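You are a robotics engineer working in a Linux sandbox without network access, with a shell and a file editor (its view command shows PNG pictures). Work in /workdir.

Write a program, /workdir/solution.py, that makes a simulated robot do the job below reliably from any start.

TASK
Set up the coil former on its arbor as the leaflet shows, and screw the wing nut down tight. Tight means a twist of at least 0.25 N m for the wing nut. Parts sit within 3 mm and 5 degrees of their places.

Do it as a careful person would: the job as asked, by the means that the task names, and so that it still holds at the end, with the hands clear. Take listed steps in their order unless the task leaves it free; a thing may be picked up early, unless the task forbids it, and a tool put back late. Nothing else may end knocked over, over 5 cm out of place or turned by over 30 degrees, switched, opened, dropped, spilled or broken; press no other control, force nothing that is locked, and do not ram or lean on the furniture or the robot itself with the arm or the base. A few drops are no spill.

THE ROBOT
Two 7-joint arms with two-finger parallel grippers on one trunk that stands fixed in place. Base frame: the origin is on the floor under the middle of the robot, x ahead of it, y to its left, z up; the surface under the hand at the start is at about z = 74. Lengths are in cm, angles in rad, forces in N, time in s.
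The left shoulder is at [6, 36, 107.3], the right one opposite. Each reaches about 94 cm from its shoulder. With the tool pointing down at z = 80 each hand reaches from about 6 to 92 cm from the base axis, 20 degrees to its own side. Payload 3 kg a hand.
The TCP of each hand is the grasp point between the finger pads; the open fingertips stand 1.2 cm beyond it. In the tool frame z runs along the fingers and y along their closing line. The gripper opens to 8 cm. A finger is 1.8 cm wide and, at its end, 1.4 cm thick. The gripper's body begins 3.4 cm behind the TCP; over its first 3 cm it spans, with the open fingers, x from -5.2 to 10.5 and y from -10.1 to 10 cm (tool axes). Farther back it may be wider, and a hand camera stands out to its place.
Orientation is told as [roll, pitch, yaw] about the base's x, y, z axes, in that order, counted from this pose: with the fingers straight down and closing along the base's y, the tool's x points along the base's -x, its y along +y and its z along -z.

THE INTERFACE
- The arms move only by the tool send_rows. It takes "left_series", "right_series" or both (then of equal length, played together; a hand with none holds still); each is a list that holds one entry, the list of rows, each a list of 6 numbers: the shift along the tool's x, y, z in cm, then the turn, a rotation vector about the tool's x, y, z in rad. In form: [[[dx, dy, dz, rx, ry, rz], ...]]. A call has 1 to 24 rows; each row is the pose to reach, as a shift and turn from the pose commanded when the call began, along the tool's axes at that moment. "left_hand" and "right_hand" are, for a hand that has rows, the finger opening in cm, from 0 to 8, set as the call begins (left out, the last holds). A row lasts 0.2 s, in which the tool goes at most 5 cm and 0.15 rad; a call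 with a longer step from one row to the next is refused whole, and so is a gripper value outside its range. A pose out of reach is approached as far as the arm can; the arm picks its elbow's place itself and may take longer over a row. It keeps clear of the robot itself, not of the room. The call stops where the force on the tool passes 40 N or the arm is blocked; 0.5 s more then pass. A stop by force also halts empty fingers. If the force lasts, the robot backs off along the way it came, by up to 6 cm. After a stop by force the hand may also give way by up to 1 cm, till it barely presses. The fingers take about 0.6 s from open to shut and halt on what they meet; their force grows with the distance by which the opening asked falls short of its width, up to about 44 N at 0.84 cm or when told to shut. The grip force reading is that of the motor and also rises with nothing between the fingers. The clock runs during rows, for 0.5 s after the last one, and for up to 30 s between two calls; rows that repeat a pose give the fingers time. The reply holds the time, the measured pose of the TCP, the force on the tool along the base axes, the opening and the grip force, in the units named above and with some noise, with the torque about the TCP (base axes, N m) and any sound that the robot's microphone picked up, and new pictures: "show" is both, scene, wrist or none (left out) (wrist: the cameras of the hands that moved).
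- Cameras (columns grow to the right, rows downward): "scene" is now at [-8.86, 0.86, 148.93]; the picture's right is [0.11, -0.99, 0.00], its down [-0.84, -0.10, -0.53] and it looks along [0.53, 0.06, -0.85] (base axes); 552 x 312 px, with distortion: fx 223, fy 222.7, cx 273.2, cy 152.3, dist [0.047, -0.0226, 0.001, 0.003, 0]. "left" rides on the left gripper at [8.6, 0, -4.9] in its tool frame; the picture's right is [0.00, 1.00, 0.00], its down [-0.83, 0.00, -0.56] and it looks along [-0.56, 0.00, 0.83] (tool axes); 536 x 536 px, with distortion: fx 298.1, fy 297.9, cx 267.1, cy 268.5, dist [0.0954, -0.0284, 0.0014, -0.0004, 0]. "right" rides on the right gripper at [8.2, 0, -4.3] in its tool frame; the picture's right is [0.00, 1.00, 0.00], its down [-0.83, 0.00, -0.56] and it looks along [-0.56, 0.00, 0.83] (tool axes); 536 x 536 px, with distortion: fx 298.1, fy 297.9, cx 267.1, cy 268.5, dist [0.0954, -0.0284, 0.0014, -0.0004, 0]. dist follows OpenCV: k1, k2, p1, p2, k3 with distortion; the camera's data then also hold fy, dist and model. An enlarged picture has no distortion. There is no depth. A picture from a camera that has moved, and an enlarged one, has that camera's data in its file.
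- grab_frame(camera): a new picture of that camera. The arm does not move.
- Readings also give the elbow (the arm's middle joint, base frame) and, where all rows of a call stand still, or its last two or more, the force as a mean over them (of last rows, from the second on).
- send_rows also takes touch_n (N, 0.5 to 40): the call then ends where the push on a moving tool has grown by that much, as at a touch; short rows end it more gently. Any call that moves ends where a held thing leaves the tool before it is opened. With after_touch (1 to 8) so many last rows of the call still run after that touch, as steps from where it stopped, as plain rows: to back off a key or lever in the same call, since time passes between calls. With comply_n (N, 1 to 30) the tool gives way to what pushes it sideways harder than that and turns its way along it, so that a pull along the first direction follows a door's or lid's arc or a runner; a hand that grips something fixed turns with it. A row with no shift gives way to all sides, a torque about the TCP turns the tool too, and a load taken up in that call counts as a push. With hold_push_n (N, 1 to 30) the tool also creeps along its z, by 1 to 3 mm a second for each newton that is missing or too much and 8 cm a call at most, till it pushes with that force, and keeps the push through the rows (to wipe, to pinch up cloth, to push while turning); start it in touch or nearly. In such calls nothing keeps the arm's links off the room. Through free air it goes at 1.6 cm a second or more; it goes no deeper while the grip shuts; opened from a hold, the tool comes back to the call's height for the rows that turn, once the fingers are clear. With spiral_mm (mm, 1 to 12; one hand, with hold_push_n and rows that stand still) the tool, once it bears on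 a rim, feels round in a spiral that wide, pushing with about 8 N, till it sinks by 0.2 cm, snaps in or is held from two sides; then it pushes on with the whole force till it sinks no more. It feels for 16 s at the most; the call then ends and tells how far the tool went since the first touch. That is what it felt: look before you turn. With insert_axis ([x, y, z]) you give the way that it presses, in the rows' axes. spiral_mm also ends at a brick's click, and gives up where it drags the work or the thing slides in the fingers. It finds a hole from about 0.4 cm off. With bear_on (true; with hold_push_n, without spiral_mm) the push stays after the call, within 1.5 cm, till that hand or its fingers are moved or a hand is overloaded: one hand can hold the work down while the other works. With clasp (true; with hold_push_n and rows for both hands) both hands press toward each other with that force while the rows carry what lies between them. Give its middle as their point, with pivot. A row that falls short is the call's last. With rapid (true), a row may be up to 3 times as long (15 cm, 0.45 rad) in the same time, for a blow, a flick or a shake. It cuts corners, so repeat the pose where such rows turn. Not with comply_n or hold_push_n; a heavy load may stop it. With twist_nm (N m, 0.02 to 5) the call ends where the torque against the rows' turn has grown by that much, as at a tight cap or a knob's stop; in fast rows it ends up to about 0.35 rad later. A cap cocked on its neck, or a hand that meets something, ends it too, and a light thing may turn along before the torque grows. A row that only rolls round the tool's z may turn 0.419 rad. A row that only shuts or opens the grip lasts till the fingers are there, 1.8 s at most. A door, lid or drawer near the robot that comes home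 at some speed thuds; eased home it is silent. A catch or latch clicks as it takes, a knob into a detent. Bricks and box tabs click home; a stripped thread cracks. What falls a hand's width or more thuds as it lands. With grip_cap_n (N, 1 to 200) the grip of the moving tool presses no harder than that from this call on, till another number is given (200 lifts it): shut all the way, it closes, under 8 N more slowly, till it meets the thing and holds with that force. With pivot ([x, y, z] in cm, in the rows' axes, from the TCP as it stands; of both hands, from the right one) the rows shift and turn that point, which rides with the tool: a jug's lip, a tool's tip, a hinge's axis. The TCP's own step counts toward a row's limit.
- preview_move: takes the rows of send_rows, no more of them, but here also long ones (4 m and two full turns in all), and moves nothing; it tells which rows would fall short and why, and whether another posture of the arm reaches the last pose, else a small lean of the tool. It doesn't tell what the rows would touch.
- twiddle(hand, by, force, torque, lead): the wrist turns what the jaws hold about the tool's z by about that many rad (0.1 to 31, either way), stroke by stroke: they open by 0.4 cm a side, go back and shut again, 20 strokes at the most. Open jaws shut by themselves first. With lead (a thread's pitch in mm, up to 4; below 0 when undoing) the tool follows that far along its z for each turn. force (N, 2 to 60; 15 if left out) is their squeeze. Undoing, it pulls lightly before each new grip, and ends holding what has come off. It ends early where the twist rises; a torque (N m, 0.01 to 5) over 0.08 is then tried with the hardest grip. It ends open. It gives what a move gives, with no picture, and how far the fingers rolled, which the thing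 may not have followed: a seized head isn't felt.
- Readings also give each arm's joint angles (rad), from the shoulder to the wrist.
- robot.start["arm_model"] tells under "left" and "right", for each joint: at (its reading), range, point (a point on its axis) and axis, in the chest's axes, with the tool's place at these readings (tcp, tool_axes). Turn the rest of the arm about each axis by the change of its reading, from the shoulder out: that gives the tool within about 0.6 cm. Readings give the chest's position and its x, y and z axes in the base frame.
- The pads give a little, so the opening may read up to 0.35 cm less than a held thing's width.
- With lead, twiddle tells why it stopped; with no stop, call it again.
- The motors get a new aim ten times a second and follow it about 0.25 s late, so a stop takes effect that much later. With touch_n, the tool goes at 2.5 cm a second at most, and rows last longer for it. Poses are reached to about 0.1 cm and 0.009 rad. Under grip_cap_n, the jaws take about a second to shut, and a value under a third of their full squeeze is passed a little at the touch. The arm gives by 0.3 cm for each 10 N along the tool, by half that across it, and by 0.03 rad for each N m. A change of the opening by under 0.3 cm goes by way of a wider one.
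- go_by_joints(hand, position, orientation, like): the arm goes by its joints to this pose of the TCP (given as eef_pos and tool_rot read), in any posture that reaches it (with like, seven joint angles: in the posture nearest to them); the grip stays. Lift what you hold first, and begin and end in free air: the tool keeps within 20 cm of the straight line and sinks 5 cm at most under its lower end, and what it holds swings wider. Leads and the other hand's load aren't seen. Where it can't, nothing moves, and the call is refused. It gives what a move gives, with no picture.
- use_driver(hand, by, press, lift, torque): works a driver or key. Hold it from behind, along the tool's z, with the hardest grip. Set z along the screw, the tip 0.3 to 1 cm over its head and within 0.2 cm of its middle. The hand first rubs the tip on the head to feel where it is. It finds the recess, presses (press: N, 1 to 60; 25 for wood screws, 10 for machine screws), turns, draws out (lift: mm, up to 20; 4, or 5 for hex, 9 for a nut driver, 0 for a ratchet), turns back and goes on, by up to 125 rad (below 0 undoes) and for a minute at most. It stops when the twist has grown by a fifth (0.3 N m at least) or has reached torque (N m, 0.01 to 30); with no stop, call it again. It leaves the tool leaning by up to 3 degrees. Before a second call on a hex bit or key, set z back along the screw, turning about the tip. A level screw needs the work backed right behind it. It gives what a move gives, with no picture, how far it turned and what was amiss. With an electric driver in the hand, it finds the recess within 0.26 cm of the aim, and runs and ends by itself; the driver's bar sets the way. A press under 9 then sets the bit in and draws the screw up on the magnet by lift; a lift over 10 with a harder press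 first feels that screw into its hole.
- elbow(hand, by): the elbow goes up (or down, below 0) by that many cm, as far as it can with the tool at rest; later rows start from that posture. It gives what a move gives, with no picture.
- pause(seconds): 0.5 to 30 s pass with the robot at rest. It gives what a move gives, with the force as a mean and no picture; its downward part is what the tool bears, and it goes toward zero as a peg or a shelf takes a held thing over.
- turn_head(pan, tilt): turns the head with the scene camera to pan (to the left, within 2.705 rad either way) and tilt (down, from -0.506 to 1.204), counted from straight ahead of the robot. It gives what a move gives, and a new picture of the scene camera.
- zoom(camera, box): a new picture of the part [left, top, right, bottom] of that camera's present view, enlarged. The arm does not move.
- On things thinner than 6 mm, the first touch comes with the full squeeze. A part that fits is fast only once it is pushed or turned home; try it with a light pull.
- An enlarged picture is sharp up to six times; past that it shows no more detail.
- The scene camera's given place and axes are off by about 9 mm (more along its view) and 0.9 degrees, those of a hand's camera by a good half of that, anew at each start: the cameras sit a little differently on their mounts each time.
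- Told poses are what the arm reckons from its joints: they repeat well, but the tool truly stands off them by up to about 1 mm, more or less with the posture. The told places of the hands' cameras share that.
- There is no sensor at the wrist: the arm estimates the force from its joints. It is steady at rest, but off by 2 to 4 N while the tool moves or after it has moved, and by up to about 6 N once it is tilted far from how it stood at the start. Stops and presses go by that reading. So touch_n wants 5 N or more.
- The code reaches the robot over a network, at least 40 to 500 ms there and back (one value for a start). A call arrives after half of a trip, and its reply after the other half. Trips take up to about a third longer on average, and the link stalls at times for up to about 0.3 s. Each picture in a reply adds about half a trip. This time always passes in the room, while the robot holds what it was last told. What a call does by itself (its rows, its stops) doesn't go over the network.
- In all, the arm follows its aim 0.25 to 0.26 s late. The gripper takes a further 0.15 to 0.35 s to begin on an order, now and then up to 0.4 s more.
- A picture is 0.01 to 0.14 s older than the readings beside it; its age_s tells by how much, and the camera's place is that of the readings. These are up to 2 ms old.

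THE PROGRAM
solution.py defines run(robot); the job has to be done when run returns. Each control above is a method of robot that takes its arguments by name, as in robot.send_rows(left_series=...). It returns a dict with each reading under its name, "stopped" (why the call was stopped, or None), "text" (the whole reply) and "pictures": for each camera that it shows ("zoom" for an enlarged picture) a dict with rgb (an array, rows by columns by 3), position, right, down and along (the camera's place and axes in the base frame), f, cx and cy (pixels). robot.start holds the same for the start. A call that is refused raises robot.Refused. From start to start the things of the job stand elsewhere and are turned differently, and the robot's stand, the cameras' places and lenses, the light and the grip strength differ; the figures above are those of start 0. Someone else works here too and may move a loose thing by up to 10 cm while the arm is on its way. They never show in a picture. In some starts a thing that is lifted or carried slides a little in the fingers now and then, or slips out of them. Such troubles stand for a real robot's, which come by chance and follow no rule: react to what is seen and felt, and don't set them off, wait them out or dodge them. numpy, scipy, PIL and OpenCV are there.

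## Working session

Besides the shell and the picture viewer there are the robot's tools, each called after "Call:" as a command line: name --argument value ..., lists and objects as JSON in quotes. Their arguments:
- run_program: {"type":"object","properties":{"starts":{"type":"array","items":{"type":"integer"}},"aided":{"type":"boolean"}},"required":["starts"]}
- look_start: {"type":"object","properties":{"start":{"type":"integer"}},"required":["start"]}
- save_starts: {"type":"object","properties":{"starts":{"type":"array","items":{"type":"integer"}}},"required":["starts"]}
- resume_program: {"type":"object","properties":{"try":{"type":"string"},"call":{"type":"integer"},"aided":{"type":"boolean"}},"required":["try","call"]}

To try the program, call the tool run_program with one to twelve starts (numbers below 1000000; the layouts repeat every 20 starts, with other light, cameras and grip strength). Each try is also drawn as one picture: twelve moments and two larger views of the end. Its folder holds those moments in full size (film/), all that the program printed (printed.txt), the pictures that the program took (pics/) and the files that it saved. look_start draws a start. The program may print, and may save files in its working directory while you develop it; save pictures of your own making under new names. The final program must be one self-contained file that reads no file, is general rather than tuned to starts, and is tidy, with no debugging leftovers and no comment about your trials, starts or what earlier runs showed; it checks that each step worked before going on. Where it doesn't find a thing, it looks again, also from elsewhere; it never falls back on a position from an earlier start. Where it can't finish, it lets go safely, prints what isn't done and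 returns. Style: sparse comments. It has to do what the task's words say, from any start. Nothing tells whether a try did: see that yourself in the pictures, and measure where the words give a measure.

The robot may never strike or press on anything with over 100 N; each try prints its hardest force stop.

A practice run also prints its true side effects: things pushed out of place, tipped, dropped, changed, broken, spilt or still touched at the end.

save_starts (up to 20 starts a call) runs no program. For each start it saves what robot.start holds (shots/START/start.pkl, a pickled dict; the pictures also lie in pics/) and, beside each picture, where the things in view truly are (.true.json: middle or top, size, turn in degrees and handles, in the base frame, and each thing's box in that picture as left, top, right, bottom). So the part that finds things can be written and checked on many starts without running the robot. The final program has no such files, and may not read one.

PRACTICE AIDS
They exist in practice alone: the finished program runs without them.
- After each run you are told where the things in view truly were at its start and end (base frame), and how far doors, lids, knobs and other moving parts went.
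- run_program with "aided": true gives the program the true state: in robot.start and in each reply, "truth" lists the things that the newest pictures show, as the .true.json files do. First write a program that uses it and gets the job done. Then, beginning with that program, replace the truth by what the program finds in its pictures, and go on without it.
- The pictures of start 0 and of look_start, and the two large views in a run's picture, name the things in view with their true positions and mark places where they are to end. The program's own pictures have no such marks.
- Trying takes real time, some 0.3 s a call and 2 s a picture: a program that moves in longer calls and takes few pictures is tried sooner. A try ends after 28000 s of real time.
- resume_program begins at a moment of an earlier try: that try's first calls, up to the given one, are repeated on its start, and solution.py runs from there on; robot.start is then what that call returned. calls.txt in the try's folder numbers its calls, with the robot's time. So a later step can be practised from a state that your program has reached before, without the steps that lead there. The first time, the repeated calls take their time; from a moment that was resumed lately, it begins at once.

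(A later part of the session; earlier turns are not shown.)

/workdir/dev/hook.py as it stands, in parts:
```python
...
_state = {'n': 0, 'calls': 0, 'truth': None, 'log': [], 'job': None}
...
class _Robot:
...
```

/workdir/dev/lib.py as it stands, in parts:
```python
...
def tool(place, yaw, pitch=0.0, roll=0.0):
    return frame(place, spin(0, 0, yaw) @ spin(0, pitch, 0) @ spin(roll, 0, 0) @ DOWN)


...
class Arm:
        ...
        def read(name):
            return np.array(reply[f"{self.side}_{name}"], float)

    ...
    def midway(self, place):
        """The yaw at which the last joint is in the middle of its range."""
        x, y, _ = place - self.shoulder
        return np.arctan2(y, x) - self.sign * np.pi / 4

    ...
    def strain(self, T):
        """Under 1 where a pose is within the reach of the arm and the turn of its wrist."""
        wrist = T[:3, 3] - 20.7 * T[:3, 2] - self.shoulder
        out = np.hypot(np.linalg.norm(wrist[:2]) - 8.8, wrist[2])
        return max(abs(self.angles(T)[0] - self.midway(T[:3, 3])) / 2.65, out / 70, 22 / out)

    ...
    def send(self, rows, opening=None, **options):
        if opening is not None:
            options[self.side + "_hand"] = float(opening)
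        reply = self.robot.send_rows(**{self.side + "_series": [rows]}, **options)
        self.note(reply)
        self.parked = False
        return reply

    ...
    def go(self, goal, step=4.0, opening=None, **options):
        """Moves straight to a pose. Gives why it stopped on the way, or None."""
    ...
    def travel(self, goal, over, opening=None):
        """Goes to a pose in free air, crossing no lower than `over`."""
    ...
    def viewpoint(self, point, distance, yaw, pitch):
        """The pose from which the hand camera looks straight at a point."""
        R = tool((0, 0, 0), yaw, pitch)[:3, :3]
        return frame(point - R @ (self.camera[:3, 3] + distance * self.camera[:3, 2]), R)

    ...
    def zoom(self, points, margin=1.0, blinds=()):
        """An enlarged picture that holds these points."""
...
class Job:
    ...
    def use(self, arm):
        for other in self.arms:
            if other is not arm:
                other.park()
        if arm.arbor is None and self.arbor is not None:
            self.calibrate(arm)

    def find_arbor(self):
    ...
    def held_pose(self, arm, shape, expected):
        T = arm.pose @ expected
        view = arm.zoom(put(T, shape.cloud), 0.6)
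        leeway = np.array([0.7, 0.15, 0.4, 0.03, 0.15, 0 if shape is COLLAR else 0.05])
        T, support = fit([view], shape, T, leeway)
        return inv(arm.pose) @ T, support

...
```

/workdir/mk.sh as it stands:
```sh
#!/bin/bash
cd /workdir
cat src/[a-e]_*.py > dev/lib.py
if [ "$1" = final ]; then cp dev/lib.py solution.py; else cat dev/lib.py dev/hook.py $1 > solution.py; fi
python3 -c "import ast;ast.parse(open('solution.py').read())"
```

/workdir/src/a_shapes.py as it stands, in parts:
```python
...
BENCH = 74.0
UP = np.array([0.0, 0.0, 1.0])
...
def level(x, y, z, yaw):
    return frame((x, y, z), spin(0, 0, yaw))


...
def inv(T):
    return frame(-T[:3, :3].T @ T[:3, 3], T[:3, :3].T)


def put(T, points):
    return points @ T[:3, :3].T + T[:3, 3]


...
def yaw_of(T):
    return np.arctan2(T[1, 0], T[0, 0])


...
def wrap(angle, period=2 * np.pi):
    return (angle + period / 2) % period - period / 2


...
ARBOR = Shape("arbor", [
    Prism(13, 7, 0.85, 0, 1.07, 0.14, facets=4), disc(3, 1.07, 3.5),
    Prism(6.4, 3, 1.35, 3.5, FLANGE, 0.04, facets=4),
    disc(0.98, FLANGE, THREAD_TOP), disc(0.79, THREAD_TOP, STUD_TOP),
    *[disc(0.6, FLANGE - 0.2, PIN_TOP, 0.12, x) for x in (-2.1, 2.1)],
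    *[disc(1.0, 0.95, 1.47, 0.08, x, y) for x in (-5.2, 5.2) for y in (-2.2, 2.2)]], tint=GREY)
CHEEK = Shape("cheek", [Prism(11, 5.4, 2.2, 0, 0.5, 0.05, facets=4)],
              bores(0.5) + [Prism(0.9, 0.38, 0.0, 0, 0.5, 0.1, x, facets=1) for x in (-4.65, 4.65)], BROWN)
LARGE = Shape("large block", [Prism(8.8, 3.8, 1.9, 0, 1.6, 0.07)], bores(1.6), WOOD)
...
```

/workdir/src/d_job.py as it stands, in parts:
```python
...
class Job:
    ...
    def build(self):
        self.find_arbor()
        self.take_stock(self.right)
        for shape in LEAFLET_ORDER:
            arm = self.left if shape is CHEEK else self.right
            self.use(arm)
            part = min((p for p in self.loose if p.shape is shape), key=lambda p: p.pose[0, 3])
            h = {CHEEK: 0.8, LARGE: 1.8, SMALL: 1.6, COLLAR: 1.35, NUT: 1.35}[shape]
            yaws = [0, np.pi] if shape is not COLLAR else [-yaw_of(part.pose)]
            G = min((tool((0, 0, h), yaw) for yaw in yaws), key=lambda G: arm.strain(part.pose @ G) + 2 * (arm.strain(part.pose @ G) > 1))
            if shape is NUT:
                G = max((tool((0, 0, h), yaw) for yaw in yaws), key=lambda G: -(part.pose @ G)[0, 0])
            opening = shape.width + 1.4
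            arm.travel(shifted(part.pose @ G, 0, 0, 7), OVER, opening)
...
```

```bash
cd /workdir; python3 - <<'EOF'
s=open('src/d_job.py').read()
s=s.replace('''            arm = self.left if shape is CHEEK else self.right
''','''            arm = self.right
''')
open('src/d_job.py','w').write(s)
EOF
./mk.sh
```

```text
(no output)
```

Call:
run_program --starts '[4]' --aided true

```text
start 4: the program ran to its end; ended at 213 s after 165 calls; force stops 0; side effects: cf nut is still touched; picture: runs/011_start4/film.png
truly, at the start (base frame, cm): former cheek middle [28.1, 26.5, 75.9], turned -108.0 degrees; large former block middle [38.0, -6.2, 74.8], turned -156.0 degrees; former cheek middle [36.5, 24.0, 75.9], turned -106.0 degrees; small former block middle [29.9, 3.5, 74.8], turned -16.0 degrees; former cheek middle [45.0, 21.6, 75.9], turned -104.0 degrees; clamp collar middle [32.4, 10.7, 74.5], turned -151.0 degrees; wing nut middle [26.6, -19.7, 75.2], turned 64.0 degrees; clutch spindle middle [46.0, 57.3, 79.6], turned -90.0 degrees; gear cover middle [46.0, 59.0, 79.8], turned -90.0 degrees; scrap tray middle [48.5, 43.0, 75.2], turned -90.0 degrees; stripped gear middle [46.0, 59.7, 78.6], turned -90.0 degrees; gearbox leaflet middle [68.4, 59.0, 87.3], turned -90.0 degrees; coil former leaflet middle [68.7, 1.5, 87.3], turned -91.0 degrees; cheek rest middle [36.5, 24.0, 74.8], turned -106.0 degrees; new gear middle [47.0, 73.5, 77.0], turned -90.0 degrees; gear block middle [47.0, 73.5, 74.9], turned -90.0 degrees
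truly, at the end (base frame, cm): former cheek middle [46.0, 4.0, 78.4], turned -90.0 degrees; large former block middle [46.0, 4.0, 79.5], turned -90.0 degrees; former cheek middle [46.0, 4.0, 80.5], turned -90.0 degrees; small former block middle [46.0, 4.0, 83.6], turned -100.0 degrees; former cheek middle [46.0, 4.0, 84.7], turned -90.0 degrees; clamp collar middle [46.0, 4.0, 85.4], turned -61.0 degrees; wing nut middle [46.0, 4.2, 87.1], turned 90.0 degrees; coil former leaflet middle [68.7, 1.5, 87.3], turned -91.0 degrees; cheek rest middle [36.5, 24.0, 74.8], turned -106.0 degrees; gear cover middle [46.0, 59.0, 79.8], turned -90.0 degrees; clutch spindle middle [46.0, 57.3, 79.6], turned -90.0 degrees; stripped gear middle [46.0, 59.7, 78.6], turned -90.0 degrees; scrap tray middle [48.5, 43.0, 75.2], turned -90.0 degrees; new gear middle [47.0, 73.5, 77.0], turned -90.0 degrees
8.764] yaw -3.141 tilt 0.005 moved [-0.    0.   -0.14] [0.005 0.001 0.   ] err [-0.14 -0.03 -2.09] yaw -28.8 truetilt 0
  #150 t197.7 r n11 {'right_hand': 3.4} -> [ 23.69 -19.47  15.4 ] [0.004, 0.003, 1.107] F[-0.4, 1.8, 0.0] Mz 0.12 w3.4 g0.0  
  #151 t199.0 r n4  -> [ 23.59 -19.35   8.39] [0.0, -0.002, 1.117] F[-0.6, 0.9, -0.6] Mz -0.09 w3.4 g0.1  
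    f050_lying_wing sup 0.83 [ 23.591 -19.434  -0.028] yaw 2.688 tilt 0.000 moved [-0.02  0.01  0.02] [-0.    -0.     0.009] err [-0.1   0.02  0.02] yaw 0.2 truetilt 0
  #153 t200.6 r n4  -> [ 23.62 -19.47   3.27] [-0.002, -0.004, 1.117] F[0.4, 0.7, 0.6] Mz -0.13 w3.4 g0.1  
  #154 t202.1 r n5 {'touch_n': 8} -> [ 23.6  -19.43   1.37] [-0.002, -0.002, 1.117] F[0.1, 1.1, 0.6] Mz -0.06 w3.4 g0.0  
    f051_lying_wing sup 0.77 [ 23.584 -19.445   0.019] yaw 2.689 tilt 0.000 moved [-0.11 -0.01  0.05] [-0.     0.     0.001] err [-0.11  0.03  0.06] yaw 0.3 truetilt 0
  #156 t204.1 r n5 {'grip_cap_n': 200, 'right_hand': 0.0} -> [ 23.58 -19.41   1.36] [0.007, 0.002, 1.117] F[0.9, 0.6, 0.3] Mz 0.04 w1.89 g29.0  
  #157 t205.4 r n4  -> [ 23.6  -19.42   4.34] [0.007, 0.002, 1.117] F[0.6, 1.5, -1.9] Mz -0.14 w1.89 g28.8  
held_pose right wing nut 
    f052_held_pose_wing sup 0.79 [ 23.723 -19.578   3.126] yaw 2.692 tilt 0.006 moved [-0.16  0.06  0.13] [0.003 0.005 0.003] err [-0.14 -0.11  0.17] yaw 0.4 truetilt 0
  #159 t207.1 r n5  -> [ 23.51 -19.51  15.44] [0.004, 0.005, 1.124] F[0.7, 0.8, -1.7] Mz -0.06 w1.89 g29.4  
  #160 t209.5 r n9  -> [-0.07  0.27 15.56] [0.003, 0.0, 1.566] F[-0.6, 0.3, -0.1] Mz -0.01 w1.89 g28.9  
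  #161 t210.4 r n2  -> [-0.17  0.01 13.29] [0.001, -0.01, 1.566] F[0.6, 1.7, 0.0] Mz 0.02 w1.89 g28.8  
held_pose right wing nut 
    f053_held_pose_wing sup 0.78 [-0.    -0.112 12.094] yaw 3.135 tilt 0.005 moved [-0.01  0.05  0.02] [ 0.007  0.01  -0.007] err [-0.15 -0.23  0.14] yaw 0.8 truetilt 0
  #163 t211.8 r n3  -> [-0.21  0.11 13.26] [0.003, -0.01, 1.566] F[-2.7, -1.0, 14.4] Mz -0.07 w1.89 g29.1  
screw right  
  #164 t213.3 r n16 {'touch_n': 6} -> [-0.2  0.1 13.2] [-0.003, -0.01, 1.574] F[0.3, 0.8, 0.5] Mz -0.02 w1.91 g28.9 STOP stopped in row 5 (right hand): the force on the tool changed by as much as was asked; the commanded pose now lies on the row's line, as far along as the tool got 
held_pose right wing nut 
    f054_held_pose_wing sup 0.79 [-0.105 -0.014 12.079] yaw -3.131 tilt 0.002 moved [ 0.08 -0.    0.07] [ 0.001 -0.001  0.01 ] err [-0.15 -0.12  0.22] yaw 0.8 truetilt 0
cpu 11.149532389
```

```bash
cd /workdir; sed -n '27,120p' runs/011_start4/printed.txt | cut -c1-190
```

```text
    f012_lying_wing sup 0.78 [ 23.644 -19.401  -0.044] yaw 2.679 tilt 0.000 moved [-0.02 -0.01  0.  ] [ 0.     0.    -0.011] err [-0.07 -0.03  0.  ] yaw -0.3 truetilt 0
    f013_lying_wing sup 0.53 [ 23.644 -19.402  -0.044] yaw 2.494 tilt 0.000 moved [-0.02 -0.01  0.  ] [0.    0.    0.029] err [-0.07 -0.03  0.  ] yaw -10.9 truetilt 0
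  #29 t33.6 r n13 {'right_hand': 6.800000000000001} -> [-22.73 -17.9   15.43] [-0.004, -0.003, 1.257] F[0.8, 1.7, -0.1] Mz -0.05 w6.8 g0.1  
  #30 t34.9 r n4  -> [-22.68 -17.93   9.49] [0.004, -0.002, 1.255] F[1.2, 1.7, -0.5] Mz 0.0 w6.8 g0.1  
    f014_lying_cheek sup 0.65 [-22.516 -17.786   1.724] yaw 2.823 tilt 0.000 moved [-0.1   0.02  0.06] [-0.    -0.    -0.003] err [-0.1  -0.07  0.12] yaw -0.1 truetilt 0
  #32 t36.5 r n4  -> [-22.5  -17.78   4.46] [-0.004, 0.0, 1.256] F[-0.5, 1.2, -0.2] Mz -0.02 w6.8 g0.0  
  #33 t38.0 r n5 {'touch_n': 8} -> [-22.52 -17.8    2.56] [0.005, 0.002, 1.257] F[0.0, 1.7, 0.5] Mz -0.07 w6.8 g0.0  
    f015_lying_cheek sup 0.84 [-22.479 -17.847   1.799] yaw 2.823 tilt 0.000 moved [-0.13  0.    0.07] [ 0. -0.  0.] err [-0.16 -0.11  0.19] yaw -0.1 truetilt 0
  #35 t40.4 r n5 {'grip_cap_n': 200, 'right_hand': 0.0} -> [-22.52 -17.8    2.58] [0.005, 0.002, 1.257] F[-0.1, 1.9, 0.5] Mz -0.06 w5.35 g28.9  
  #36 t41.8 r n4  -> [-22.52 -17.79   5.54] [0.005, 0.002, 1.257] F[-0.3, 1.0, -1.3] Mz -0.11 w5.35 g29.1  
held_pose right cheek 
    f016_held_pose_cheek sup 0.86 [-22.529 -17.886   4.775] yaw 2.819 tilt 0.000 moved [0.03 0.06 0.02] [ 0.     0.    -0.005] err [-0.1  -0.06  0.17] yaw -0.3 truetilt 0
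  #38 t43.5 r n5  -> [-22.51 -17.86  15.49] [0.005, 0.002, 1.257] F[0.4, 0.9, -0.4] Mz -0.09 w5.35 g28.9  
  #39 t45.8 r n9  -> [ 0.01  0.17 15.46] [0.002, 0.007, 1.576] F[0.4, 0.8, 0.3] Mz 0.04 w5.35 g29.6  
  #40 t47.0 r n3  -> [-0.13  0.08 12.85] [0.002, -0.004, 1.585] F[-0.2, 0.7, -0.9] Mz 0.09 w5.35 g28.8  
held_pose right cheek 
    f017_held_pose_cheek sup 0.84 [-0.13  -0.056 12.078] yaw -3.135 tilt 0.006 moved [ 0.01  0.04 -0.01] [-0.     0.     0.001] err [-0.1  -0.1   0.17] yaw 0.5 truetilt 0
  #42 t48.3 r n3  -> [ 0.01  0.08 12.28] [0.007, 0.004, 1.579] F[-0.5, 0.4, -0.1] Mz 0.04 w5.35 g28.9  
  #43 t52.0 r n16 {'touch_n': 10} -> [0.02 0.19 7.89] [0.009, 0.004, 1.579] F[-2.3, 0.2, 1.2] Mz -0.04 w5.35 g29.1  
held_pose right cheek 
    f018_held_pose_cheek sup 0.69 [0.02  0.063 7.117] yaw -3.141 tilt 0.004 moved [ 0.01 -0.02 -0.  ] [-0.001 -0.001  0.001] err [-0.08 -0.05  0.11] yaw 0.2 truetilt 0
  #45 t54.1 r n5 {'grip_cap_n': 200, 'right_hand': 6.4} -> [-0.01  0.2   7.9 ] [0.009, 0.004, 1.579] F[0.7, 1.9, -1.0] Mz 0.0 w6.34 g0.1  
  #46 t55.5 r n4  -> [-0.01  0.17 15.52] [0.007, 0.002, 1.581] F[0.1, 0.6, -0.1] Mz 0.1 w6.34 g0.1  
  #47 t59.1 r n15  -> [-0.27 -2.81 18.28] [0.004, -0.002, 0.002] F[0.5, 1.3, -0.4] Mz -0.11 w6.34 g0.0  
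    f019_build_cheek sup 0.77 [-0.003 -0.026  4.253] yaw -3.139 tilt 0.003 moved [0.   0.03 0.05] [-0.002 -0.001  0.003] err [-0.17 -0.03  0.15] yaw 0.3 truetilt 0
  #49 t60.8 r n5 {'right_hand': 5.199999999999999} -> [10.11 -7.97 15.46] [0.0, -0.002, 0.419] F[-0.1, 2.4, -0.4] Mz 0.13 w5.14 g0.1  
  #50 t62.2 r n4  -> [10.17 -8.    8.77] [-0.002, 0.003, 0.426] F[0.4, 1.0, -0.2] Mz 0.01 w5.14 g0.0  
    f020_lying_large sup 0.64 [10.158 -7.969  0.002] yaw 1.984 tilt 0.000 moved [-0.03 -0.    0.04] [ 0.    -0.    -0.004] err [-0.08 -0.01  0.05] yaw -0.1 truetilt 0
  #52 t63.7 r n4  -> [10.09 -7.96  3.84] [-0.002, 0.003, 0.417] F[-0.2, 1.6, 0.5] Mz -0.08 w5.14 g0.0  
  #53 t65.5 r n6 {'touch_n': 8} -> [10.15 -7.92  1.77] [-0.002, 0.003, 0.417] F[0.9, 1.5, 0.3] Mz -0.14 w5.14 g0.0  
    f021_lying_large sup 0.85 [10.2   -8.041  0.081] yaw 1.986 tilt 0.000 moved [-0.16 -0.01  0.08] [ 0.    -0.     0.002] err [-0.15 -0.05  0.13] yaw -0.0 truetilt 0
  #55 t67.6 r n5 {'grip_cap_n': 200, 'right_hand': 0.0} -> [10.2  -7.93  1.76] [0.005, 0.002, 0.41] F[0.4, 1.4, -0.4] Mz -0.05 w3.76 g29.1  
  #56 t69.0 r n4  -> [10.17 -7.92  4.79] [0.005, 0.002, 0.41] F[0.3, 1.6, -0.8] Mz 0.04 w3.76 g29.2  
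held_pose right large block 
    f022_held_pose_large sup 0.87 [10.203 -8.064  3.127] yaw 1.988 tilt 0.003 moved [-0.04 -0.02  0.02] [-0.003  0.002  0.001] err [-0.17 -0.05  0.17] yaw 0.1 truetilt 0
  #58 t70.7 r n5  -> [10.2  -7.99 15.46] [0.005, 0.002, 0.41] F[0.4, 1.7, -0.5] Mz -0.03 w3.76 g29.0  
  #59 t73.7 r n11  -> [-0.19 -0.04 15.43] [0.004, 0.002, 1.569] F[0.1, 0.3, 1.0] Mz -0.04 w3.76 g28.7  
  #60 t74.6 r n2  -> [-0.1   0.02 13.78] [0.003, 0.002, 1.56] F[-0.2, 1.6, -0.7] Mz -0.03 w3.76 g28.9  
held_pose right large block 
    f023_held_pose_large sup 0.86 [-0.03  -0.117 12.142] yaw 3.138 tilt 0.004 moved [0.08 0.12 0.03] [ 0.001 -0.001  0.   ] err [-0.16 -0.1   0.19] yaw -0.0 truetilt 0
  #62 t75.9 r n3  -> [-0.11  0.14 13.1 ] [0.011, -0.003, 1.567] F[1.1, 0.9, -0.4] Mz -0.16 w3.76 g28.2  
  #63 t77.4 r n19 {'touch_n': 10} -> [-0.05  0.17 12.64] [0.011, -0.003, 1.567] F[-0.7, 0.4, 1.3] Mz -0.08 w3.76 g29.1 STOP stopped in row 5 (right hand): the force on the tool changed by as
held_pose right large block 
    f024_held_pose_large sup 0.86 [ 0.003  0.048 10.976] yaw -3.139 tilt 0.004 moved [ 0.01 -0.03 -0.03] [-0.002  0.001  0.   ] err [-0.09 -0.13  0.12] yaw 0.4 truetilt 0
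  #65 t79.5 r n5 {'grip_cap_n': 200, 'right_hand': 4.799999999999999} -> [-0.15  0.18 12.62] [0.011, -0.002, 1.567] F[0.2, 1.4, -0.2] Mz -0.1 w4.75 g0.1  
  #66 t80.4 r n2  -> [-0.11  0.21 15.48] [0.011, -0.003, 1.567] F[0.8, 1.2, -0.1] Mz 0.01 w4.75 g0.0  
  #67 t84.0 r n15  -> [-0.31 -2.86 18.34] [0.002, -0.002, -0.002] F[0.1, 1.5, -0.7] Mz 0.06 w4.75 g0.1  
    f025_build_large sup 0.83 [ 0.002 -0.044  4.849] yaw -3.141 tilt 0.008 moved [-0.    0.04  0.15] [-0.007  0.004  0.   ] err [-0.19 -0.03  0.19] yaw 0.2 truetilt 0
  #69 t87.1 r n12 {'right_hand': 6.800000000000001} -> [-20.18  -9.53  15.36] [0.002, 0.004, 1.297] F[-0.3, 0.7, 0.9] Mz -0.07 w6.74 g0.2  
  #70 t88.4 r n4  -> [-20.27  -9.5    9.4 ] [-0.005, 0.002, 1.286] F[1.1, 0.5, -0.3] Mz 0.0 w6.74 g0.0  
    f026_lying_cheek sup 0.65 [-20.045  -9.347   1.732] yaw 2.858 tilt 0.000 moved [-0.07  0.03  0.07] [-0.    -0.    -0.001] err [-0.05 -0.01  0.13] yaw -0.1 truetilt 0
  #72 t90.0 r n4  -> [-20.01  -9.29   4.54] [0.005, -0.004, 1.295] F[-0.3, 1.2, 0.6] Mz 0.08 w6.74 g0.1  
  #73 t91.8 r n6 {'touch_n': 8} -> [-20.05  -9.36   2.54] [0.003, 0.005, 1.286] F[0.4, 1.6, 0.2] Mz 0.03 w6.74 g0.0  
    f027_lying_cheek sup 0.83 [-19.994  -9.385   1.806] yaw 2.859 tilt 0.000 moved [-0.14 -0.    0.07] [ 0.    -0.     0.001] err [-0.09 -0.06  0.2 ] yaw -0.0 truetilt 0
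  #75 t94.1 r n5 {'grip_cap_n': 200, 'right_hand': 0.0} -> [-20.04  -9.39   2.56] [-0.003, 0.002, 1.285] F[1.1, 2.0, 0.7] Mz 0.0 w5.35 g28.9  
  #76 t95.5 r n4  -> [-20.    -9.35   5.54] [-0.003, 0.004, 1.285] F[-0.3, 1.8, -1.5] Mz -0.07 w5.35 g29.2  
held_pose right cheek 
    f028_held_pose_cheek sup 0.85 [-19.959  -9.464   4.743] yaw 2.855 tilt 0.001 moved [-0.03  0.12 -0.04] [ 0.001 -0.001 -0.003] err [-0.17 -0.1   0.14] yaw -0.2 truetilt 0
  #78 t97.2 r n5  -> [-19.94  -9.34  15.45] [-0.002, 0.002, 1.285] F[-0.3, 1.5, -1.2] Mz -0.01 w5.35 g29.3  
  #79 t99.1 r n7  -> [-0.15  0.15 15.52] [-0.002, 0.002, 1.572] F[-1.0, 0.5, -0.5] Mz -0.12 w5.35 g29.2  
  #80 t100.3 r n3  -> [-0.05  0.08 12.82] [-0.002, 0.002, 1.572] F[0.8, 0.5, -0.5] Mz -0.02 w5.35 g28.7  
held_pose right cheek 
    f029_held_pose_cheek sup 0.84 [-0.048 -0.023 12.034] yaw -3.141 tilt 0.002 moved [0.07 0.   0.01] [ 0.     0.001 -0.   ] err [-0.06 -0.08  0.13] yaw 0.2 truetilt 0
  #82 t101.6 r n3  -> [-0.05  0.08 12.3 ] [-0.002, 0.002, 1.572] F[0.1, 0.6, 0.5] Mz 0.15 w5.35 g29.2  
  #83 t105.3 r n16 {'touch_n': 10} -> [0.04 0.15 7.88] [-0.011, 0.002, 1.572] F[0.6, 1.4, -0.2] Mz -0.07 w5.35 g28.8  
held_pose right cheek 
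    f030_held_pose_cheek sup 0.70 [0.06  0.024 7.137] yaw -3.140 tilt 0.007 moved [-0.02  0.03  0.04] [ 0.    -0.     0.001] err [-0.12 -0.09  0.13] yaw 0.3 truetilt 0
  #85 t107.2 r n5 {'grip_cap_n': 200, 'right_hand': 6.4} -> [0.04 0.15 7.88] [-0.009, 0.002, 1.572] F[0.4, 1.5, 0.4] Mz -0.02 w6.34 g0.0  
  #86 t108.6 r n4  -> [ 0.    0.18 15.44] [-0.009, 0.002, 1.572] F[-0.4, 1.2, -1.6] Mz -0.01 w6.34 g0.1  
  #87 t112.2 r n15  -> [-0.3  -2.81 18.35] [0.0, -0.004, 0.004] F[1.2, 1.6, -0.1] Mz 0.0 w6.34 g0.1  
    f031_build_cheek sup 0.79 [-0.009 -0.013  6.376] yaw -3.138 tilt 0.001 moved [0.01 0.01 0.08] [ 0.001 -0.     0.003] err [-0.15 -0.02  0.17] yaw 0.4 truetilt 0
  #89 t117.4 r n22 {'right_hand': 4.199999999999999} -> [  0.39 -15.02  15.77] [0.007, -0.003, 2.63] F[1.6, 1.9, -1.1] Mz -0.05 w4.16 g0.1  
  #90 t118.5 r n3 {'right_hand': 4.199999999999999} -> [  0.44 -16.14  15.4 ] [-0.003, 0.002, 2.868] F[0.6, 1.1, -0.3] Mz -0.02 w4.16 g0.0  
  #91 t119.9 r n4  -> [  0.39 -16.06   8.56] [0.0, -0.001, 2.866] F[0.7, 0.1, 0.7] Mz 0.0 w4.16 g0.0  
    f032_lying_small sup 0.66 [  0.455 -16.147  -0.022] yaw -1.849 tilt 0.000 moved [-0.04  0.01  0.02] [ 0.    -0.    -0.001] err [-0.19 -0.03  0.02] yaw 0.3 truetilt 0
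  #93 t121.4 r n4  -> [  0.45 -16.17   3.6 ] [0.0, -0.001, 2.866] F[0.7, 2.1, -0.6] Mz -0.07 w4.16 g0.1  
  #94 t123.2 r n6 {'touch_n': 8} -> [  0.4  -16.19   1.56] [0.0, -0.001, 2.866] F[0.9, 1.0, 0.7] Mz 0.01 w4.16 g0.2  
    f033_lying_small sup 0.80 [  0.516 -16.01    0.106] yaw -1.848 tilt 0.000 moved [-0.3  -0.03  0.13] [ 0. -0.  0.] err [-0.05 -0.1   0.15] yaw 0.3 truetilt 0
  #96 t125.5 r n5 {'grip_cap_n': 200, 'right_hand': 0.0} -> [  0.4  -16.19   1.55] [0.0, -0.001, 2.866] F[0.9, 1.2, 0.6] Mz -0.03 w2.75 g28.5  
  #97 t126.9 r n4  -> [  0.43 -16.19   4.54] [0.0, -0.001, 2.866] F[1.2, 1.4, -0.6] Mz -0.1 w2.75 g28.6  
held_pose right small block 
    f034_held_pose_small sup 0.87 [  0.611 -15.981   3.131] yaw -1.849 tilt 0.007 moved [-0.05  0.05  0.03] [-0.007  0.002 -0.   ] err [-0.02 -0.09  0.18] yaw 0.3 truetilt 0
  #99 t128.6 r n5  -> [  0.48 -16.21  15.43] [0.0, -0.001, 2.866] F[1.7, 0.7, -0.3] Mz 0.02 w2.75 g29.0  
  #100 t131.5 r n12  -> [-0.3   0.13 15.54] [0.007, -0.002, 1.577] F[0.6, 0.5, -0.3] Mz -0.1 w2.75 g29.1  
  #101 t132.5 r n2  -> [-0.26  0.18 13.46] [0.007, -0.004, 1.569] F[0.6, 1.6, -0.1] Mz -0.03 w2.75 g28.2  
held_pose right small block 
    f035_held_pose_small sup 0.86 [ 0.14   0.036 12.055] yaw 3.138 tilt 0.003 moved [-0.15  0.02  0.  ] [-0.004  0.     0.001] err [-0.11 -0.17  0.2 ] yaw -0.0 truetilt 0
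  #103 t133.8 r n3  -> [-0.41  0.16 12.88] [0.007, -0.004, 1.571] F[0.7, 1.8, -0.6] Mz -0.07 w2.75 g29.0  
  #104 t135.2 r n17 {'touch_n': 10} -> [-0.4   0.17 12.44] [0.007, -0.002, 1.569] F[0.2, 1.2, 0.3] Mz -0.02 w2.75 g29.0 STOP stopped in row 4 (right hand): the force on the tool changed by a
held_pose right small block 
    f036_held_pose_small sup 0.85 [ 0.009  0.003 11.035] yaw 3.139 tilt 0.004 moved [-0.01  0.02  0.  ] [-0.    -0.002  0.001] err [-0.14 -0.14  0.18] yaw 0.0 truetilt 0
  #106 t137.5 r n5 {'grip_cap_n': 200, 'right_hand': 3.7999999999999994} -> [-0.4   0.18 12.44] [0.007, -0.002, 1.569] F[0.2, 2.0, -0.2] Mz 0.01 w3.76 g0.0  
  #107 t138.6 r n3  -> [-0.42  0.13 15.41] [0.007, -0.004, 1.571] F[-0.8, 1.3, -0.6] Mz -0.09 w3.76 g0.2  
  #108 t142.2 r n15  -> [-0.26 -2.83 18.35] [-0.002, 0.007, 0.005] F[0.5, 1.9, -0.9] Mz -0.04 w3.76 g0.0  
```

```bash
cd /workdir; grep calibrated runs/011_start4/printed.txt; sed -n 58,64p runs/011_start4/calls.txt
cat > dev/x_common.py <<'EOF'


def _resume(robot, side, arbor, yaw, fix, built=0):
    robot = _Robot(robot)
    st = dict(robot.pause(seconds=0.5))
    st['pictures'] = {h: robot.grab_frame(camera=h)['pictures'][h] for h in ('left', 'right')}
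    robot.start = st
    job = Job(robot)
    _state['job'] = job
    arm = job.left if side == 'left' else job.right
    job.arbor = arm.arbor = level(*arbor, yaw)
    arm.fix = np.array(fix)
    job.built = built
    return robot, job, arm
EOF
cat > dev/x1.py <<'EOF'


def run(robot):
    robot, job, arm = _resume(robot, 'right', ARB, YAW, FIX, 1)
    held = inv(arm.pose) @ arm.arbor @ level(0, 0, 12.1, np.pi)
    held, _ = job.held_pose(arm, LARGE, held)
    def where():
        Q = inv(arm.arbor) @ arm.pose @ held
        return f'{Q[:3,3]} yaw {wrap(yaw_of(Q), np.pi):.3f} F {arm.force @ arm.arbor[:3,:3]}'
    at = lambda x, y, z: arm.arbor @ level(x, y, z, np.pi) @ inv(held)
    for x, y in [(0, 0), (-0.1, 0), (0.1, 0), (0, 0.1), (0, -0.1), (-0.2, 0), (0.2, 0), (0, 0.2), (0, -0.2)]:
        arm.go(at(x, y, 12.2), 1)
        for z in (11.8, 11.5, 11.3):
            arm.go(at(x, y, z), 0.3)
        print('TRY', x, y, where())
        for k in range(5):
            arm.send([[0, 0, 0.12, 0, 0, 0], [0, 0, 0.24, 0, 0, 0], [0, 0, 0.24, 0, 0, 0]])
            print('   AT', where())
            if arm.force[2] > 24:
                break
        arm.send([[0, 0, -0.5 * k, 0, 0, 0] for k in (1, 2, 3)])
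        held, _ = job.held_pose(arm, LARGE, held)
EOF
```

```text
  calibrated [45.86   3.971 74.045] -1.5676 [-0.205 -0.126  0.77   0.002 -0.002  0.001] 0.79
58 70.7 s send_rows
59 73.7 s send_rows
60 74.6 s send_rows
61 74.7 s zoom
62 75.9 s send_rows
63 77.4 s send_rows
64 77.4 s zoom
```

```bash
cd /workdir; sed -i 's/ARB, YAW, FIX/(45.86, 3.971, 74.045), -1.5676, [-0.205, -0.126, 0.77, 0.002, -0.002, 0.001]/' dev/x1.py; ./mk.sh "dev/x_common.py dev/x1.py"
```

```text
(no output)
```

Call:
resume_program --try "011_start4" --call 60

```text
start 4: the program ran to its end; ended at 177 s after 103 calls; force stops 0; side effects: cf large is still touched; picture: runs/012_start4/film.png
truly, at the start (base frame, cm): former cheek middle [28.1, 26.5, 75.9], turned -108.0 degrees; large former block middle [38.0, -6.2, 74.8], turned -156.0 degrees; former cheek middle [36.5, 24.0, 75.9], turned -106.0 degrees; small former block middle [29.9, 3.5, 74.8], turned -16.0 degrees; former cheek middle [45.0, 21.6, 75.9], turned -104.0 degrees; clamp collar middle [32.4, 10.7, 74.5], turned -151.0 degrees; wing nut middle [26.6, -19.7, 75.2], turned 64.0 degrees; clutch spindle middle [46.0, 57.3, 79.6], turned -90.0 degrees; gear cover middle [46.0, 59.0, 79.8], turned -90.0 degrees; scrap tray middle [48.5, 43.0, 75.2], turned -90.0 degrees; stripped gear middle [46.0, 59.7, 78.6], turned -90.0 degrees; gearbox leaflet middle [68.4, 59.0, 87.3], turned -90.0 degrees; coil former leaflet middle [68.7, 1.5, 87.3], turned -91.0 degrees; cheek rest middle [36.5, 24.0, 74.8], turned -106.0 degrees; new gear middle [47.0, 73.5, 77.0], turned -90.0 degrees; gear block middle [47.0, 73.5, 74.9], turned -90.0 degrees
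truly, at the end (base frame, cm): former cheek middle [46.0, 4.0, 78.4], turned -90.0 degrees; large former block middle [45.8, 4.1, 86.3], turned -90.0 degrees; former cheek middle [36.5, 24.0, 75.9], turned -106.0 degrees; small former block middle [29.9, 3.5, 74.8], turned -16.0 degrees; former cheek middle [45.0, 21.6, 75.9], turned -104.0 degrees; clamp collar middle [32.4, 10.7, 74.5], turned -151.0 degrees; wing nut middle [26.6, -19.7, 75.2], turned 64.0 degrees; coil former leaflet middle [68.7, 1.5, 87.3], turned -91.0 degrees; cheek rest middle [36.5, 24.0, 74.8], turned -106.0 degrees; gear cover middle [46.0, 59.0, 79.8], turned -90.0 degrees; clutch spindle middle [46.0, 57.3, 79.6], turned -90.0 degrees; stripped gear middle [46.0, 59.7, 78.6], turned -90.0 degrees; scrap tray middle [48.5, 43.0, 75.2], turned -90.0 degrees; new gear middle [47.0, 73.5, 77.0], turned -90.0 degrees
.26 12.62] [0.0, -0.112, 1.569] F[-1.7, -2.0, 4.1] Mz -0.06 w3.76 g28.8  
   AT [-0.005  0.166 11.051] yaw -0.001 F [ 1.995 -1.706  4.1  ]
  #88 t162.5 r n3  -> [-0.03  0.25 12.61] [0.0, -0.112, 1.569] F[-2.8, -3.3, 8.5] Mz -0.02 w3.76 g29.1  
   AT [ 0.005  0.155 11.041] yaw -0.001 F [ 3.291 -2.811  8.5  ]
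  #89 t163.7 r n3  -> [-0.02  0.24 12.58] [0.0, -0.11, 1.569] F[-4.5, -5.5, 15.2] Mz -0.03 w3.76 g28.8  
   AT [ 0.018  0.145 11.011] yaw -0.001 F [ 5.486 -4.518 15.2  ]
  #90 t164.8 r n3  -> [-0.03  0.22 12.55] [0.0, -0.108, 1.567] F[-6.5, -8.9, 20.1] Mz 0.03 w3.76 g29.8  
   AT [ 0.011  0.125 10.971] yaw -0.003 F [ 8.879 -6.528 20.1  ]
  #91 t166.0 r n3  -> [ 0.    0.28 13.12] [0.0, -0.114, 1.569] F[0.6, 1.2, -1.0] Mz -0.03 w3.76 g29.6  
held_pose right large block 
    f009_held_pose_large sup 0.86 [ 0.059  0.157 11.587] yaw 3.140 tilt 0.012 moved [-0.03  0.03  0.04] [ 0.002  0.015 -0.001]
  #93 t167.1 r n2  -> [-0.07 -0.07 13.75] [0.0, -0.122, 1.57] F[-0.1, 1.8, -1.2] Mz 0.07 w3.76 g29.1  
  #94 t168.3 r n3  -> [ 0.04 -0.09 13.36] [-0.009, -0.122, 1.578] F[0.0, 2.6, 0.0] Mz 0.16 w3.76 g29.1  
  #95 t169.4 r n3  -> [-0.11 -0.11 13.06] [0.0, -0.131, 1.569] F[0.4, 2.3, -0.4] Mz 0.0 w3.76 g28.7  
  #96 t170.4 r n2  -> [-0.05 -0.02 12.84] [-0.009, -0.122, 1.569] F[0.6, 2.0, -1.0] Mz 0.03 w3.76 g29.0  
TRY 0 -0.2 [-0.005 -0.129 11.305] yaw -0.003 F [-1.998  0.606 -1.   ]
  #97 t171.5 r n3  -> [-0.02  0.   12.61] [-0.009, -0.122, 1.569] F[0.1, 1.0, 0.0] Mz 0.0 w3.76 g28.5  
   AT [ 0.026 -0.109 11.065] yaw -0.003 F [-1.     0.103  0.   ]
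  #98 t172.7 r n3  -> [-0.01  0.05 12.53] [-0.012, -0.12, 1.569] F[0.8, -1.9, 3.9] Mz -0.04 w3.76 g29.0  
   AT [ 0.039 -0.055 10.995] yaw -0.003 F [1.903 0.794 3.9  ]
  #99 t173.8 r n3  -> [ 0.01  0.1  12.48] [-0.012, -0.12, 1.569] F[0.3, -3.2, 7.4] Mz 0.0 w3.76 g28.7  
   AT [ 0.059 -0.005 10.945] yaw -0.003 F [3.201 0.29  7.4  ]
  #100 t175.0 r n3  -> [ 0.05  0.11 11.88] [-0.01, -0.119, 1.568] F[0.7, -4.7, 1.6] Mz -0.03 w3.76 g29.6  
   AT [ 0.1    0.002 10.335] yaw -0.004 F [4.702 0.685 1.6  ]
  #101 t176.1 r n3  -> [ 0.05  0.13 11.7 ] [-0.01, -0.121, 1.569] F[1.2, -3.6, 2.0] Mz -0.09 w3.76 g29.0  
   AT [ 0.097  0.022 10.165] yaw -0.003 F [3.604 1.188 2.   ]
  #102 t177.3 r n3  -> [ 0.   -0.08 13.14] [-0.009, -0.122, 1.569] F[1.5, 1.8, -0.9] Mz -0.13 w3.76 g28.8  
held_pose right large block 
    f010_held_pose_large sup 0.86 [ 0.056 -0.21  11.579] yaw 3.141 tilt 0.004 moved [-0.01  0.02 -0.02] [ 0.001 -0.001  0.002]
```

```bash
cd /workdir; grep -E "TRY|AT |held_pose_" runs/012_start4/printed.txt | cut -c1-150
```

```text
    f001_held_pose_large sup 0.86 [-0.01  -0.094 12.152] yaw 3.137 tilt 0.004 moved [0.01 0.09 0.05] [-0.004  0.001 -0.004]
TRY 0 0 [ 0.036 -0.068 11.294] yaw 0.003 F [-0.496  1.102 -0.5  ]
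   AT [ 0.036 -0.058 11.024] yaw 0.003 F [-0.799  0.403 -0.5  ]
   AT [ 0.076 -0.017 10.944] yaw 0.003 F [1.202 0.596 2.9  ]
   AT [ 0.07   0.032 10.544] yaw 0.003 F [2.302 0.593 0.1  ]
   AT [ 0.089  0.041 10.324] yaw 0.002 F [2.202 0.593 1.1  ]
   AT [ 0.086  0.001 10.144] yaw 0.001 F [2.204 1.393 1.2  ]
    f002_held_pose_large sup 0.86 [ 0.031  0.009 11.617] yaw -3.139 tilt 0.006 moved [0.01 0.02 0.02] [-0.001  0.002 -0.   ]
TRY -0.1 0 [-0.081 -0.011 11.277] yaw -0.007 F [-1.702 -0.595  0.2  ]
   AT [-0.051  0.009 11.037] yaw -0.007 F [-1.499  0.305  0.8  ]
   AT [-0.017  0.029 10.997] yaw -0.007 F [-0.001 -0.4    4.8  ]
   AT [-0.005  0.039 10.967] yaw -0.006 F [ 3.393 -2.111  9.8  ]
   AT [ 0.024  0.032 10.937] yaw -0.008 F [ 4.896 -1.316 13.6  ]
   AT [ 0.073 -0.042 10.087] yaw -0.006 F [1.402 0.496 0.9  ]
    f003_held_pose_large sup 0.86 [-0.037 -0.043 11.651] yaw 3.136 tilt 0.008 moved [-0.01  0.    0.02] [ 0.001  0.007 -0.   ]
TRY 0.1 0 [ 0.092 -0.012 11.261] yaw -0.003 F [-0.801 -0.197  0.4  ]
   AT [ 0.112 -0.002 11.021] yaw -0.005 F [-1.001 -0.297  0.5  ]
   AT [ 0.102  0.011 10.77 ] yaw -0.005 F [-1.901 -0.194 -0.1  ]
   AT [ 0.112 -0.029 10.56 ] yaw -0.005 F [-1.501 -0.295  0.7  ]
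   AT [ 0.112 -0.009 10.35 ] yaw -0.005 F [-1.201 -0.396  0.1  ]
   AT [ 0.102  0.011 10.1  ] yaw -0.005 F [-2.201 -0.193 -1.1  ]
    f004_held_pose_large sup 0.86 [ 0.153  0.035 11.55 ] yaw 3.138 tilt 0.006 moved [-0.03 -0.02  0.01] [-0.002  0.001  0.001]
TRY 0 0.1 [ 0.     0.085 11.309] yaw -0.005 F [-1.298  0.504 -0.7  ]
   AT [-0.018  0.085 11.069] yaw -0.005 F [-0.403 -0.799  0.3  ]
   AT [ 0.002  0.085 11.039] yaw -0.005 F [ 0.793 -2.103  4.1  ]
   AT [ 0.062  0.105 10.989] yaw -0.005 F [ 2.291 -2.707  8.4  ]
   AT [ 0.076  0.094 10.969] yaw -0.007 F [ 5.785 -4.619 13.7  ]
   AT [ 0.078  0.018 10.05 ] yaw -0.007 F [ 1.802  0.494 -0.7  ]
    f005_held_pose_large sup 0.86 [-0.028  0.056 11.557] yaw 3.133 tilt 0.017 moved [ 0.02  0.02 -0.  ] [ 0.003  0.016 -0.002]
TRY 0 -0.1 [-0.018 -0.02  11.266] yaw -0.002 F [-1.601 -0.395 -0.3  ]
   AT [-0.008 -0.03  11.066] yaw -0.002 F [-0.601 -0.298 -0.4  ]
   AT [ 0.012 -0.007 10.965] yaw -0.002 F [1.002 0.497 3.2  ]
   AT [ 0.046 -0.01  10.596] yaw -0.002 F [2.406 1.792 1.4  ]
   AT [ 0.036  0.    10.406] yaw -0.002 F [1.804 1.194 0.9  ]
   AT [ 0.056 -0.02  10.086] yaw -0.002 F [1.307 2.296 0.2  ]
    f006_held_pose_large sup 0.86 [ 0.005 -0.091 11.569] yaw 3.141 tilt 0.005 moved [-0.01 -0.03  0.  ] [ 0.001 -0.001  0.001]
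TRY -0.2 0 [-0.14  -0.    11.259] yaw -0.000 F [-2.198  0.607  0.2  ]
   AT [-0.14   0.02  11.139] yaw -0.000 F [-1.6    0.005  2.7  ]
   AT [-0.147  0.033 11.129] yaw 0.001 F [-0.505 -1.598  7.   ]
   AT [-0.157  0.043 11.129] yaw -0.002 F [ 1.089 -3.403 13.5  ]
   AT [-0.227  0.073 11.109] yaw 0.001 F [ 1.387 -4.004 16.9  ]
   AT [-0.303  0.075 11.028] yaw -0.001 F [-0.311 -3.299 19.1  ]
    f007_held_pose_large sup 0.82 [ 0.008 -0.029 11.609] yaw 3.138 tilt 0.090 moved [-0.1   0.03  0.1 ] [ 0.006  0.085 -0.005]
TRY 0.2 0 [ 0.114  0.036 11.35 ] yaw 0.004 F [-1.601 -0.395 -0.1  ]
   AT [ 0.094  0.046 11.14 ] yaw 0.004 F [-1.8   -0.094 -0.2  ]
   AT [ 0.114  0.066 10.85 ] yaw 0.004 F [-1.098  0.704  0.   ]
   AT [ 0.104  0.046 10.6  ] yaw 0.004 F [-1.299  0.204  0.   ]
   AT [ 0.097  0.016 10.42 ] yaw 0.004 F [ 1.698 -0.505 -0.1  ]
   AT [ 0.087  0.036 10.11 ] yaw 0.004 F [ 1.998 -0.506  0.   ]
    f008_held_pose_large sup 0.86 [ 0.181  0.025 11.571] yaw -3.137 tilt 0.003 moved [-0.01 -0.04 -0.05] [0.001 0.    0.001]
TRY 0 0.2 [ 0.002  0.185 11.291] yaw -0.003 F [-1.3    0.104 -0.8  ]
   AT [ 0.002  0.175 11.061] yaw -0.001 F [-1.6    0.005 -0.5  ]
   AT [-0.005  0.166 11.051] yaw -0.001 F [ 1.995 -1.706  4.1  ]
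   AT [ 0.005  0.155 11.041] yaw -0.001 F [ 3.291 -2.811  8.5  ]
   AT [ 0.018  0.145 11.011] yaw -0.001 F [ 5.486 -4.518 15.2  ]
   AT [ 0.011  0.125 10.971] yaw -0.003 F [ 8.879 -6.528 20.1  ]
    f009_held_pose_large sup 0.86 [ 0.059  0.157 11.587] yaw 3.140 tilt 0.012 moved [-0.03  0.03  0.04] [ 0.002  0.015 -0.001]
TRY 0 -0.2 [-0.005 -0.129 11.305] yaw -0.003 F [-1.998  0.606 -1.   ]
   AT [ 0.026 -0.109 11.065] yaw -0.003 F [-1.     0.103  0.   ]
   AT [ 0.039 -0.055 10.995] yaw -0.003 F [1.903 0.794 3.9  ]
   AT [ 0.059 -0.005 10.945] yaw -0.003 F [3.201 0.29  7.4  ]
   AT [ 0.1    0.002 10.335] yaw -0.004 F [4.702 0.685 1.6  ]
   AT [ 0.097  0.022 10.165] yaw -0.003 F [3.604 1.188 2.   ]
    f010_held_pose_large sup 0.86 [ 0.056 -0.21  11.579] yaw 3.141 tilt 0.004 moved [-0.01  0.02 -0.02] [ 0.001 -0.001  0.002]
```

```bash
cd /workdir; cat > dev/x2.py <<'EOF'


def run(robot):
    robot = _Robot(robot)
    job = Job(robot)
    job.calibrate = lambda arm: None
    job.find_arbor()
    A = job.arbor
    out = []
    for arm in (job.right, job.left):
        job.use(arm)
        mid = A[:3, 3] + 4.5 * UP
        ins = yaw_of(A) + np.pi * (arm is job.right)
        poses = [arm.viewpoint(mid, 23, arm.midway(mid) + arm.sign * t, p) for t, p in [(-1.5, .45), (-.5, 0), (.5, .5), (1.5, 0)]]
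        poses += [arm.viewpoint(mid, 36, ins + arm.sign * 1.57, 0.45), arm.viewpoint(mid, 34, ins + arm.sign * .7, 0.1)]
        poses += [tool(A[:3, 3] + 22 * UP, ins, 0), tool(A[:3, 3] + 13 * UP, ins + arm.sign * 1.57, 0), tool(A[:3, 3] + 13 * UP, ins, 0.4), tool(A[:3, 3] + 13 * UP, ins, 0), tool(A[:3, 3] + 11 * UP, ins, 0)]
        for k, T in enumerate(poses):
            if arm.strain(T) > 1.02:
                continue
            arm.travel(T, BENCH + 13)
            pts = put(A, ARBOR.cloud)
            v = arm.zoom(pts, 1.5)
            out.append(dict(side=arm.side, k=k, picture=v.picture, tool=arm.pose, arbor=A, opening=arm.opening))
        if arm is job.right:
            sheet = put(A, np.array([[x, 12 + h * 0.577, h] for x in (-21, 21) for h in (0, 26)]))
            arm.travel(arm.viewpoint(sheet.mean(axis=0), 42, yaw_of(A) + np.pi / 2, -0.45), BENCH + 20)
            cv2.imwrite('leaf.png', arm.zoom(sheet, 2).picture['rgb'][..., ::-1])
    _pk.dump(out, open('cal.pkl', 'wb'))
EOF
./mk.sh "dev/x2.py"
```

```text
(no output)
```

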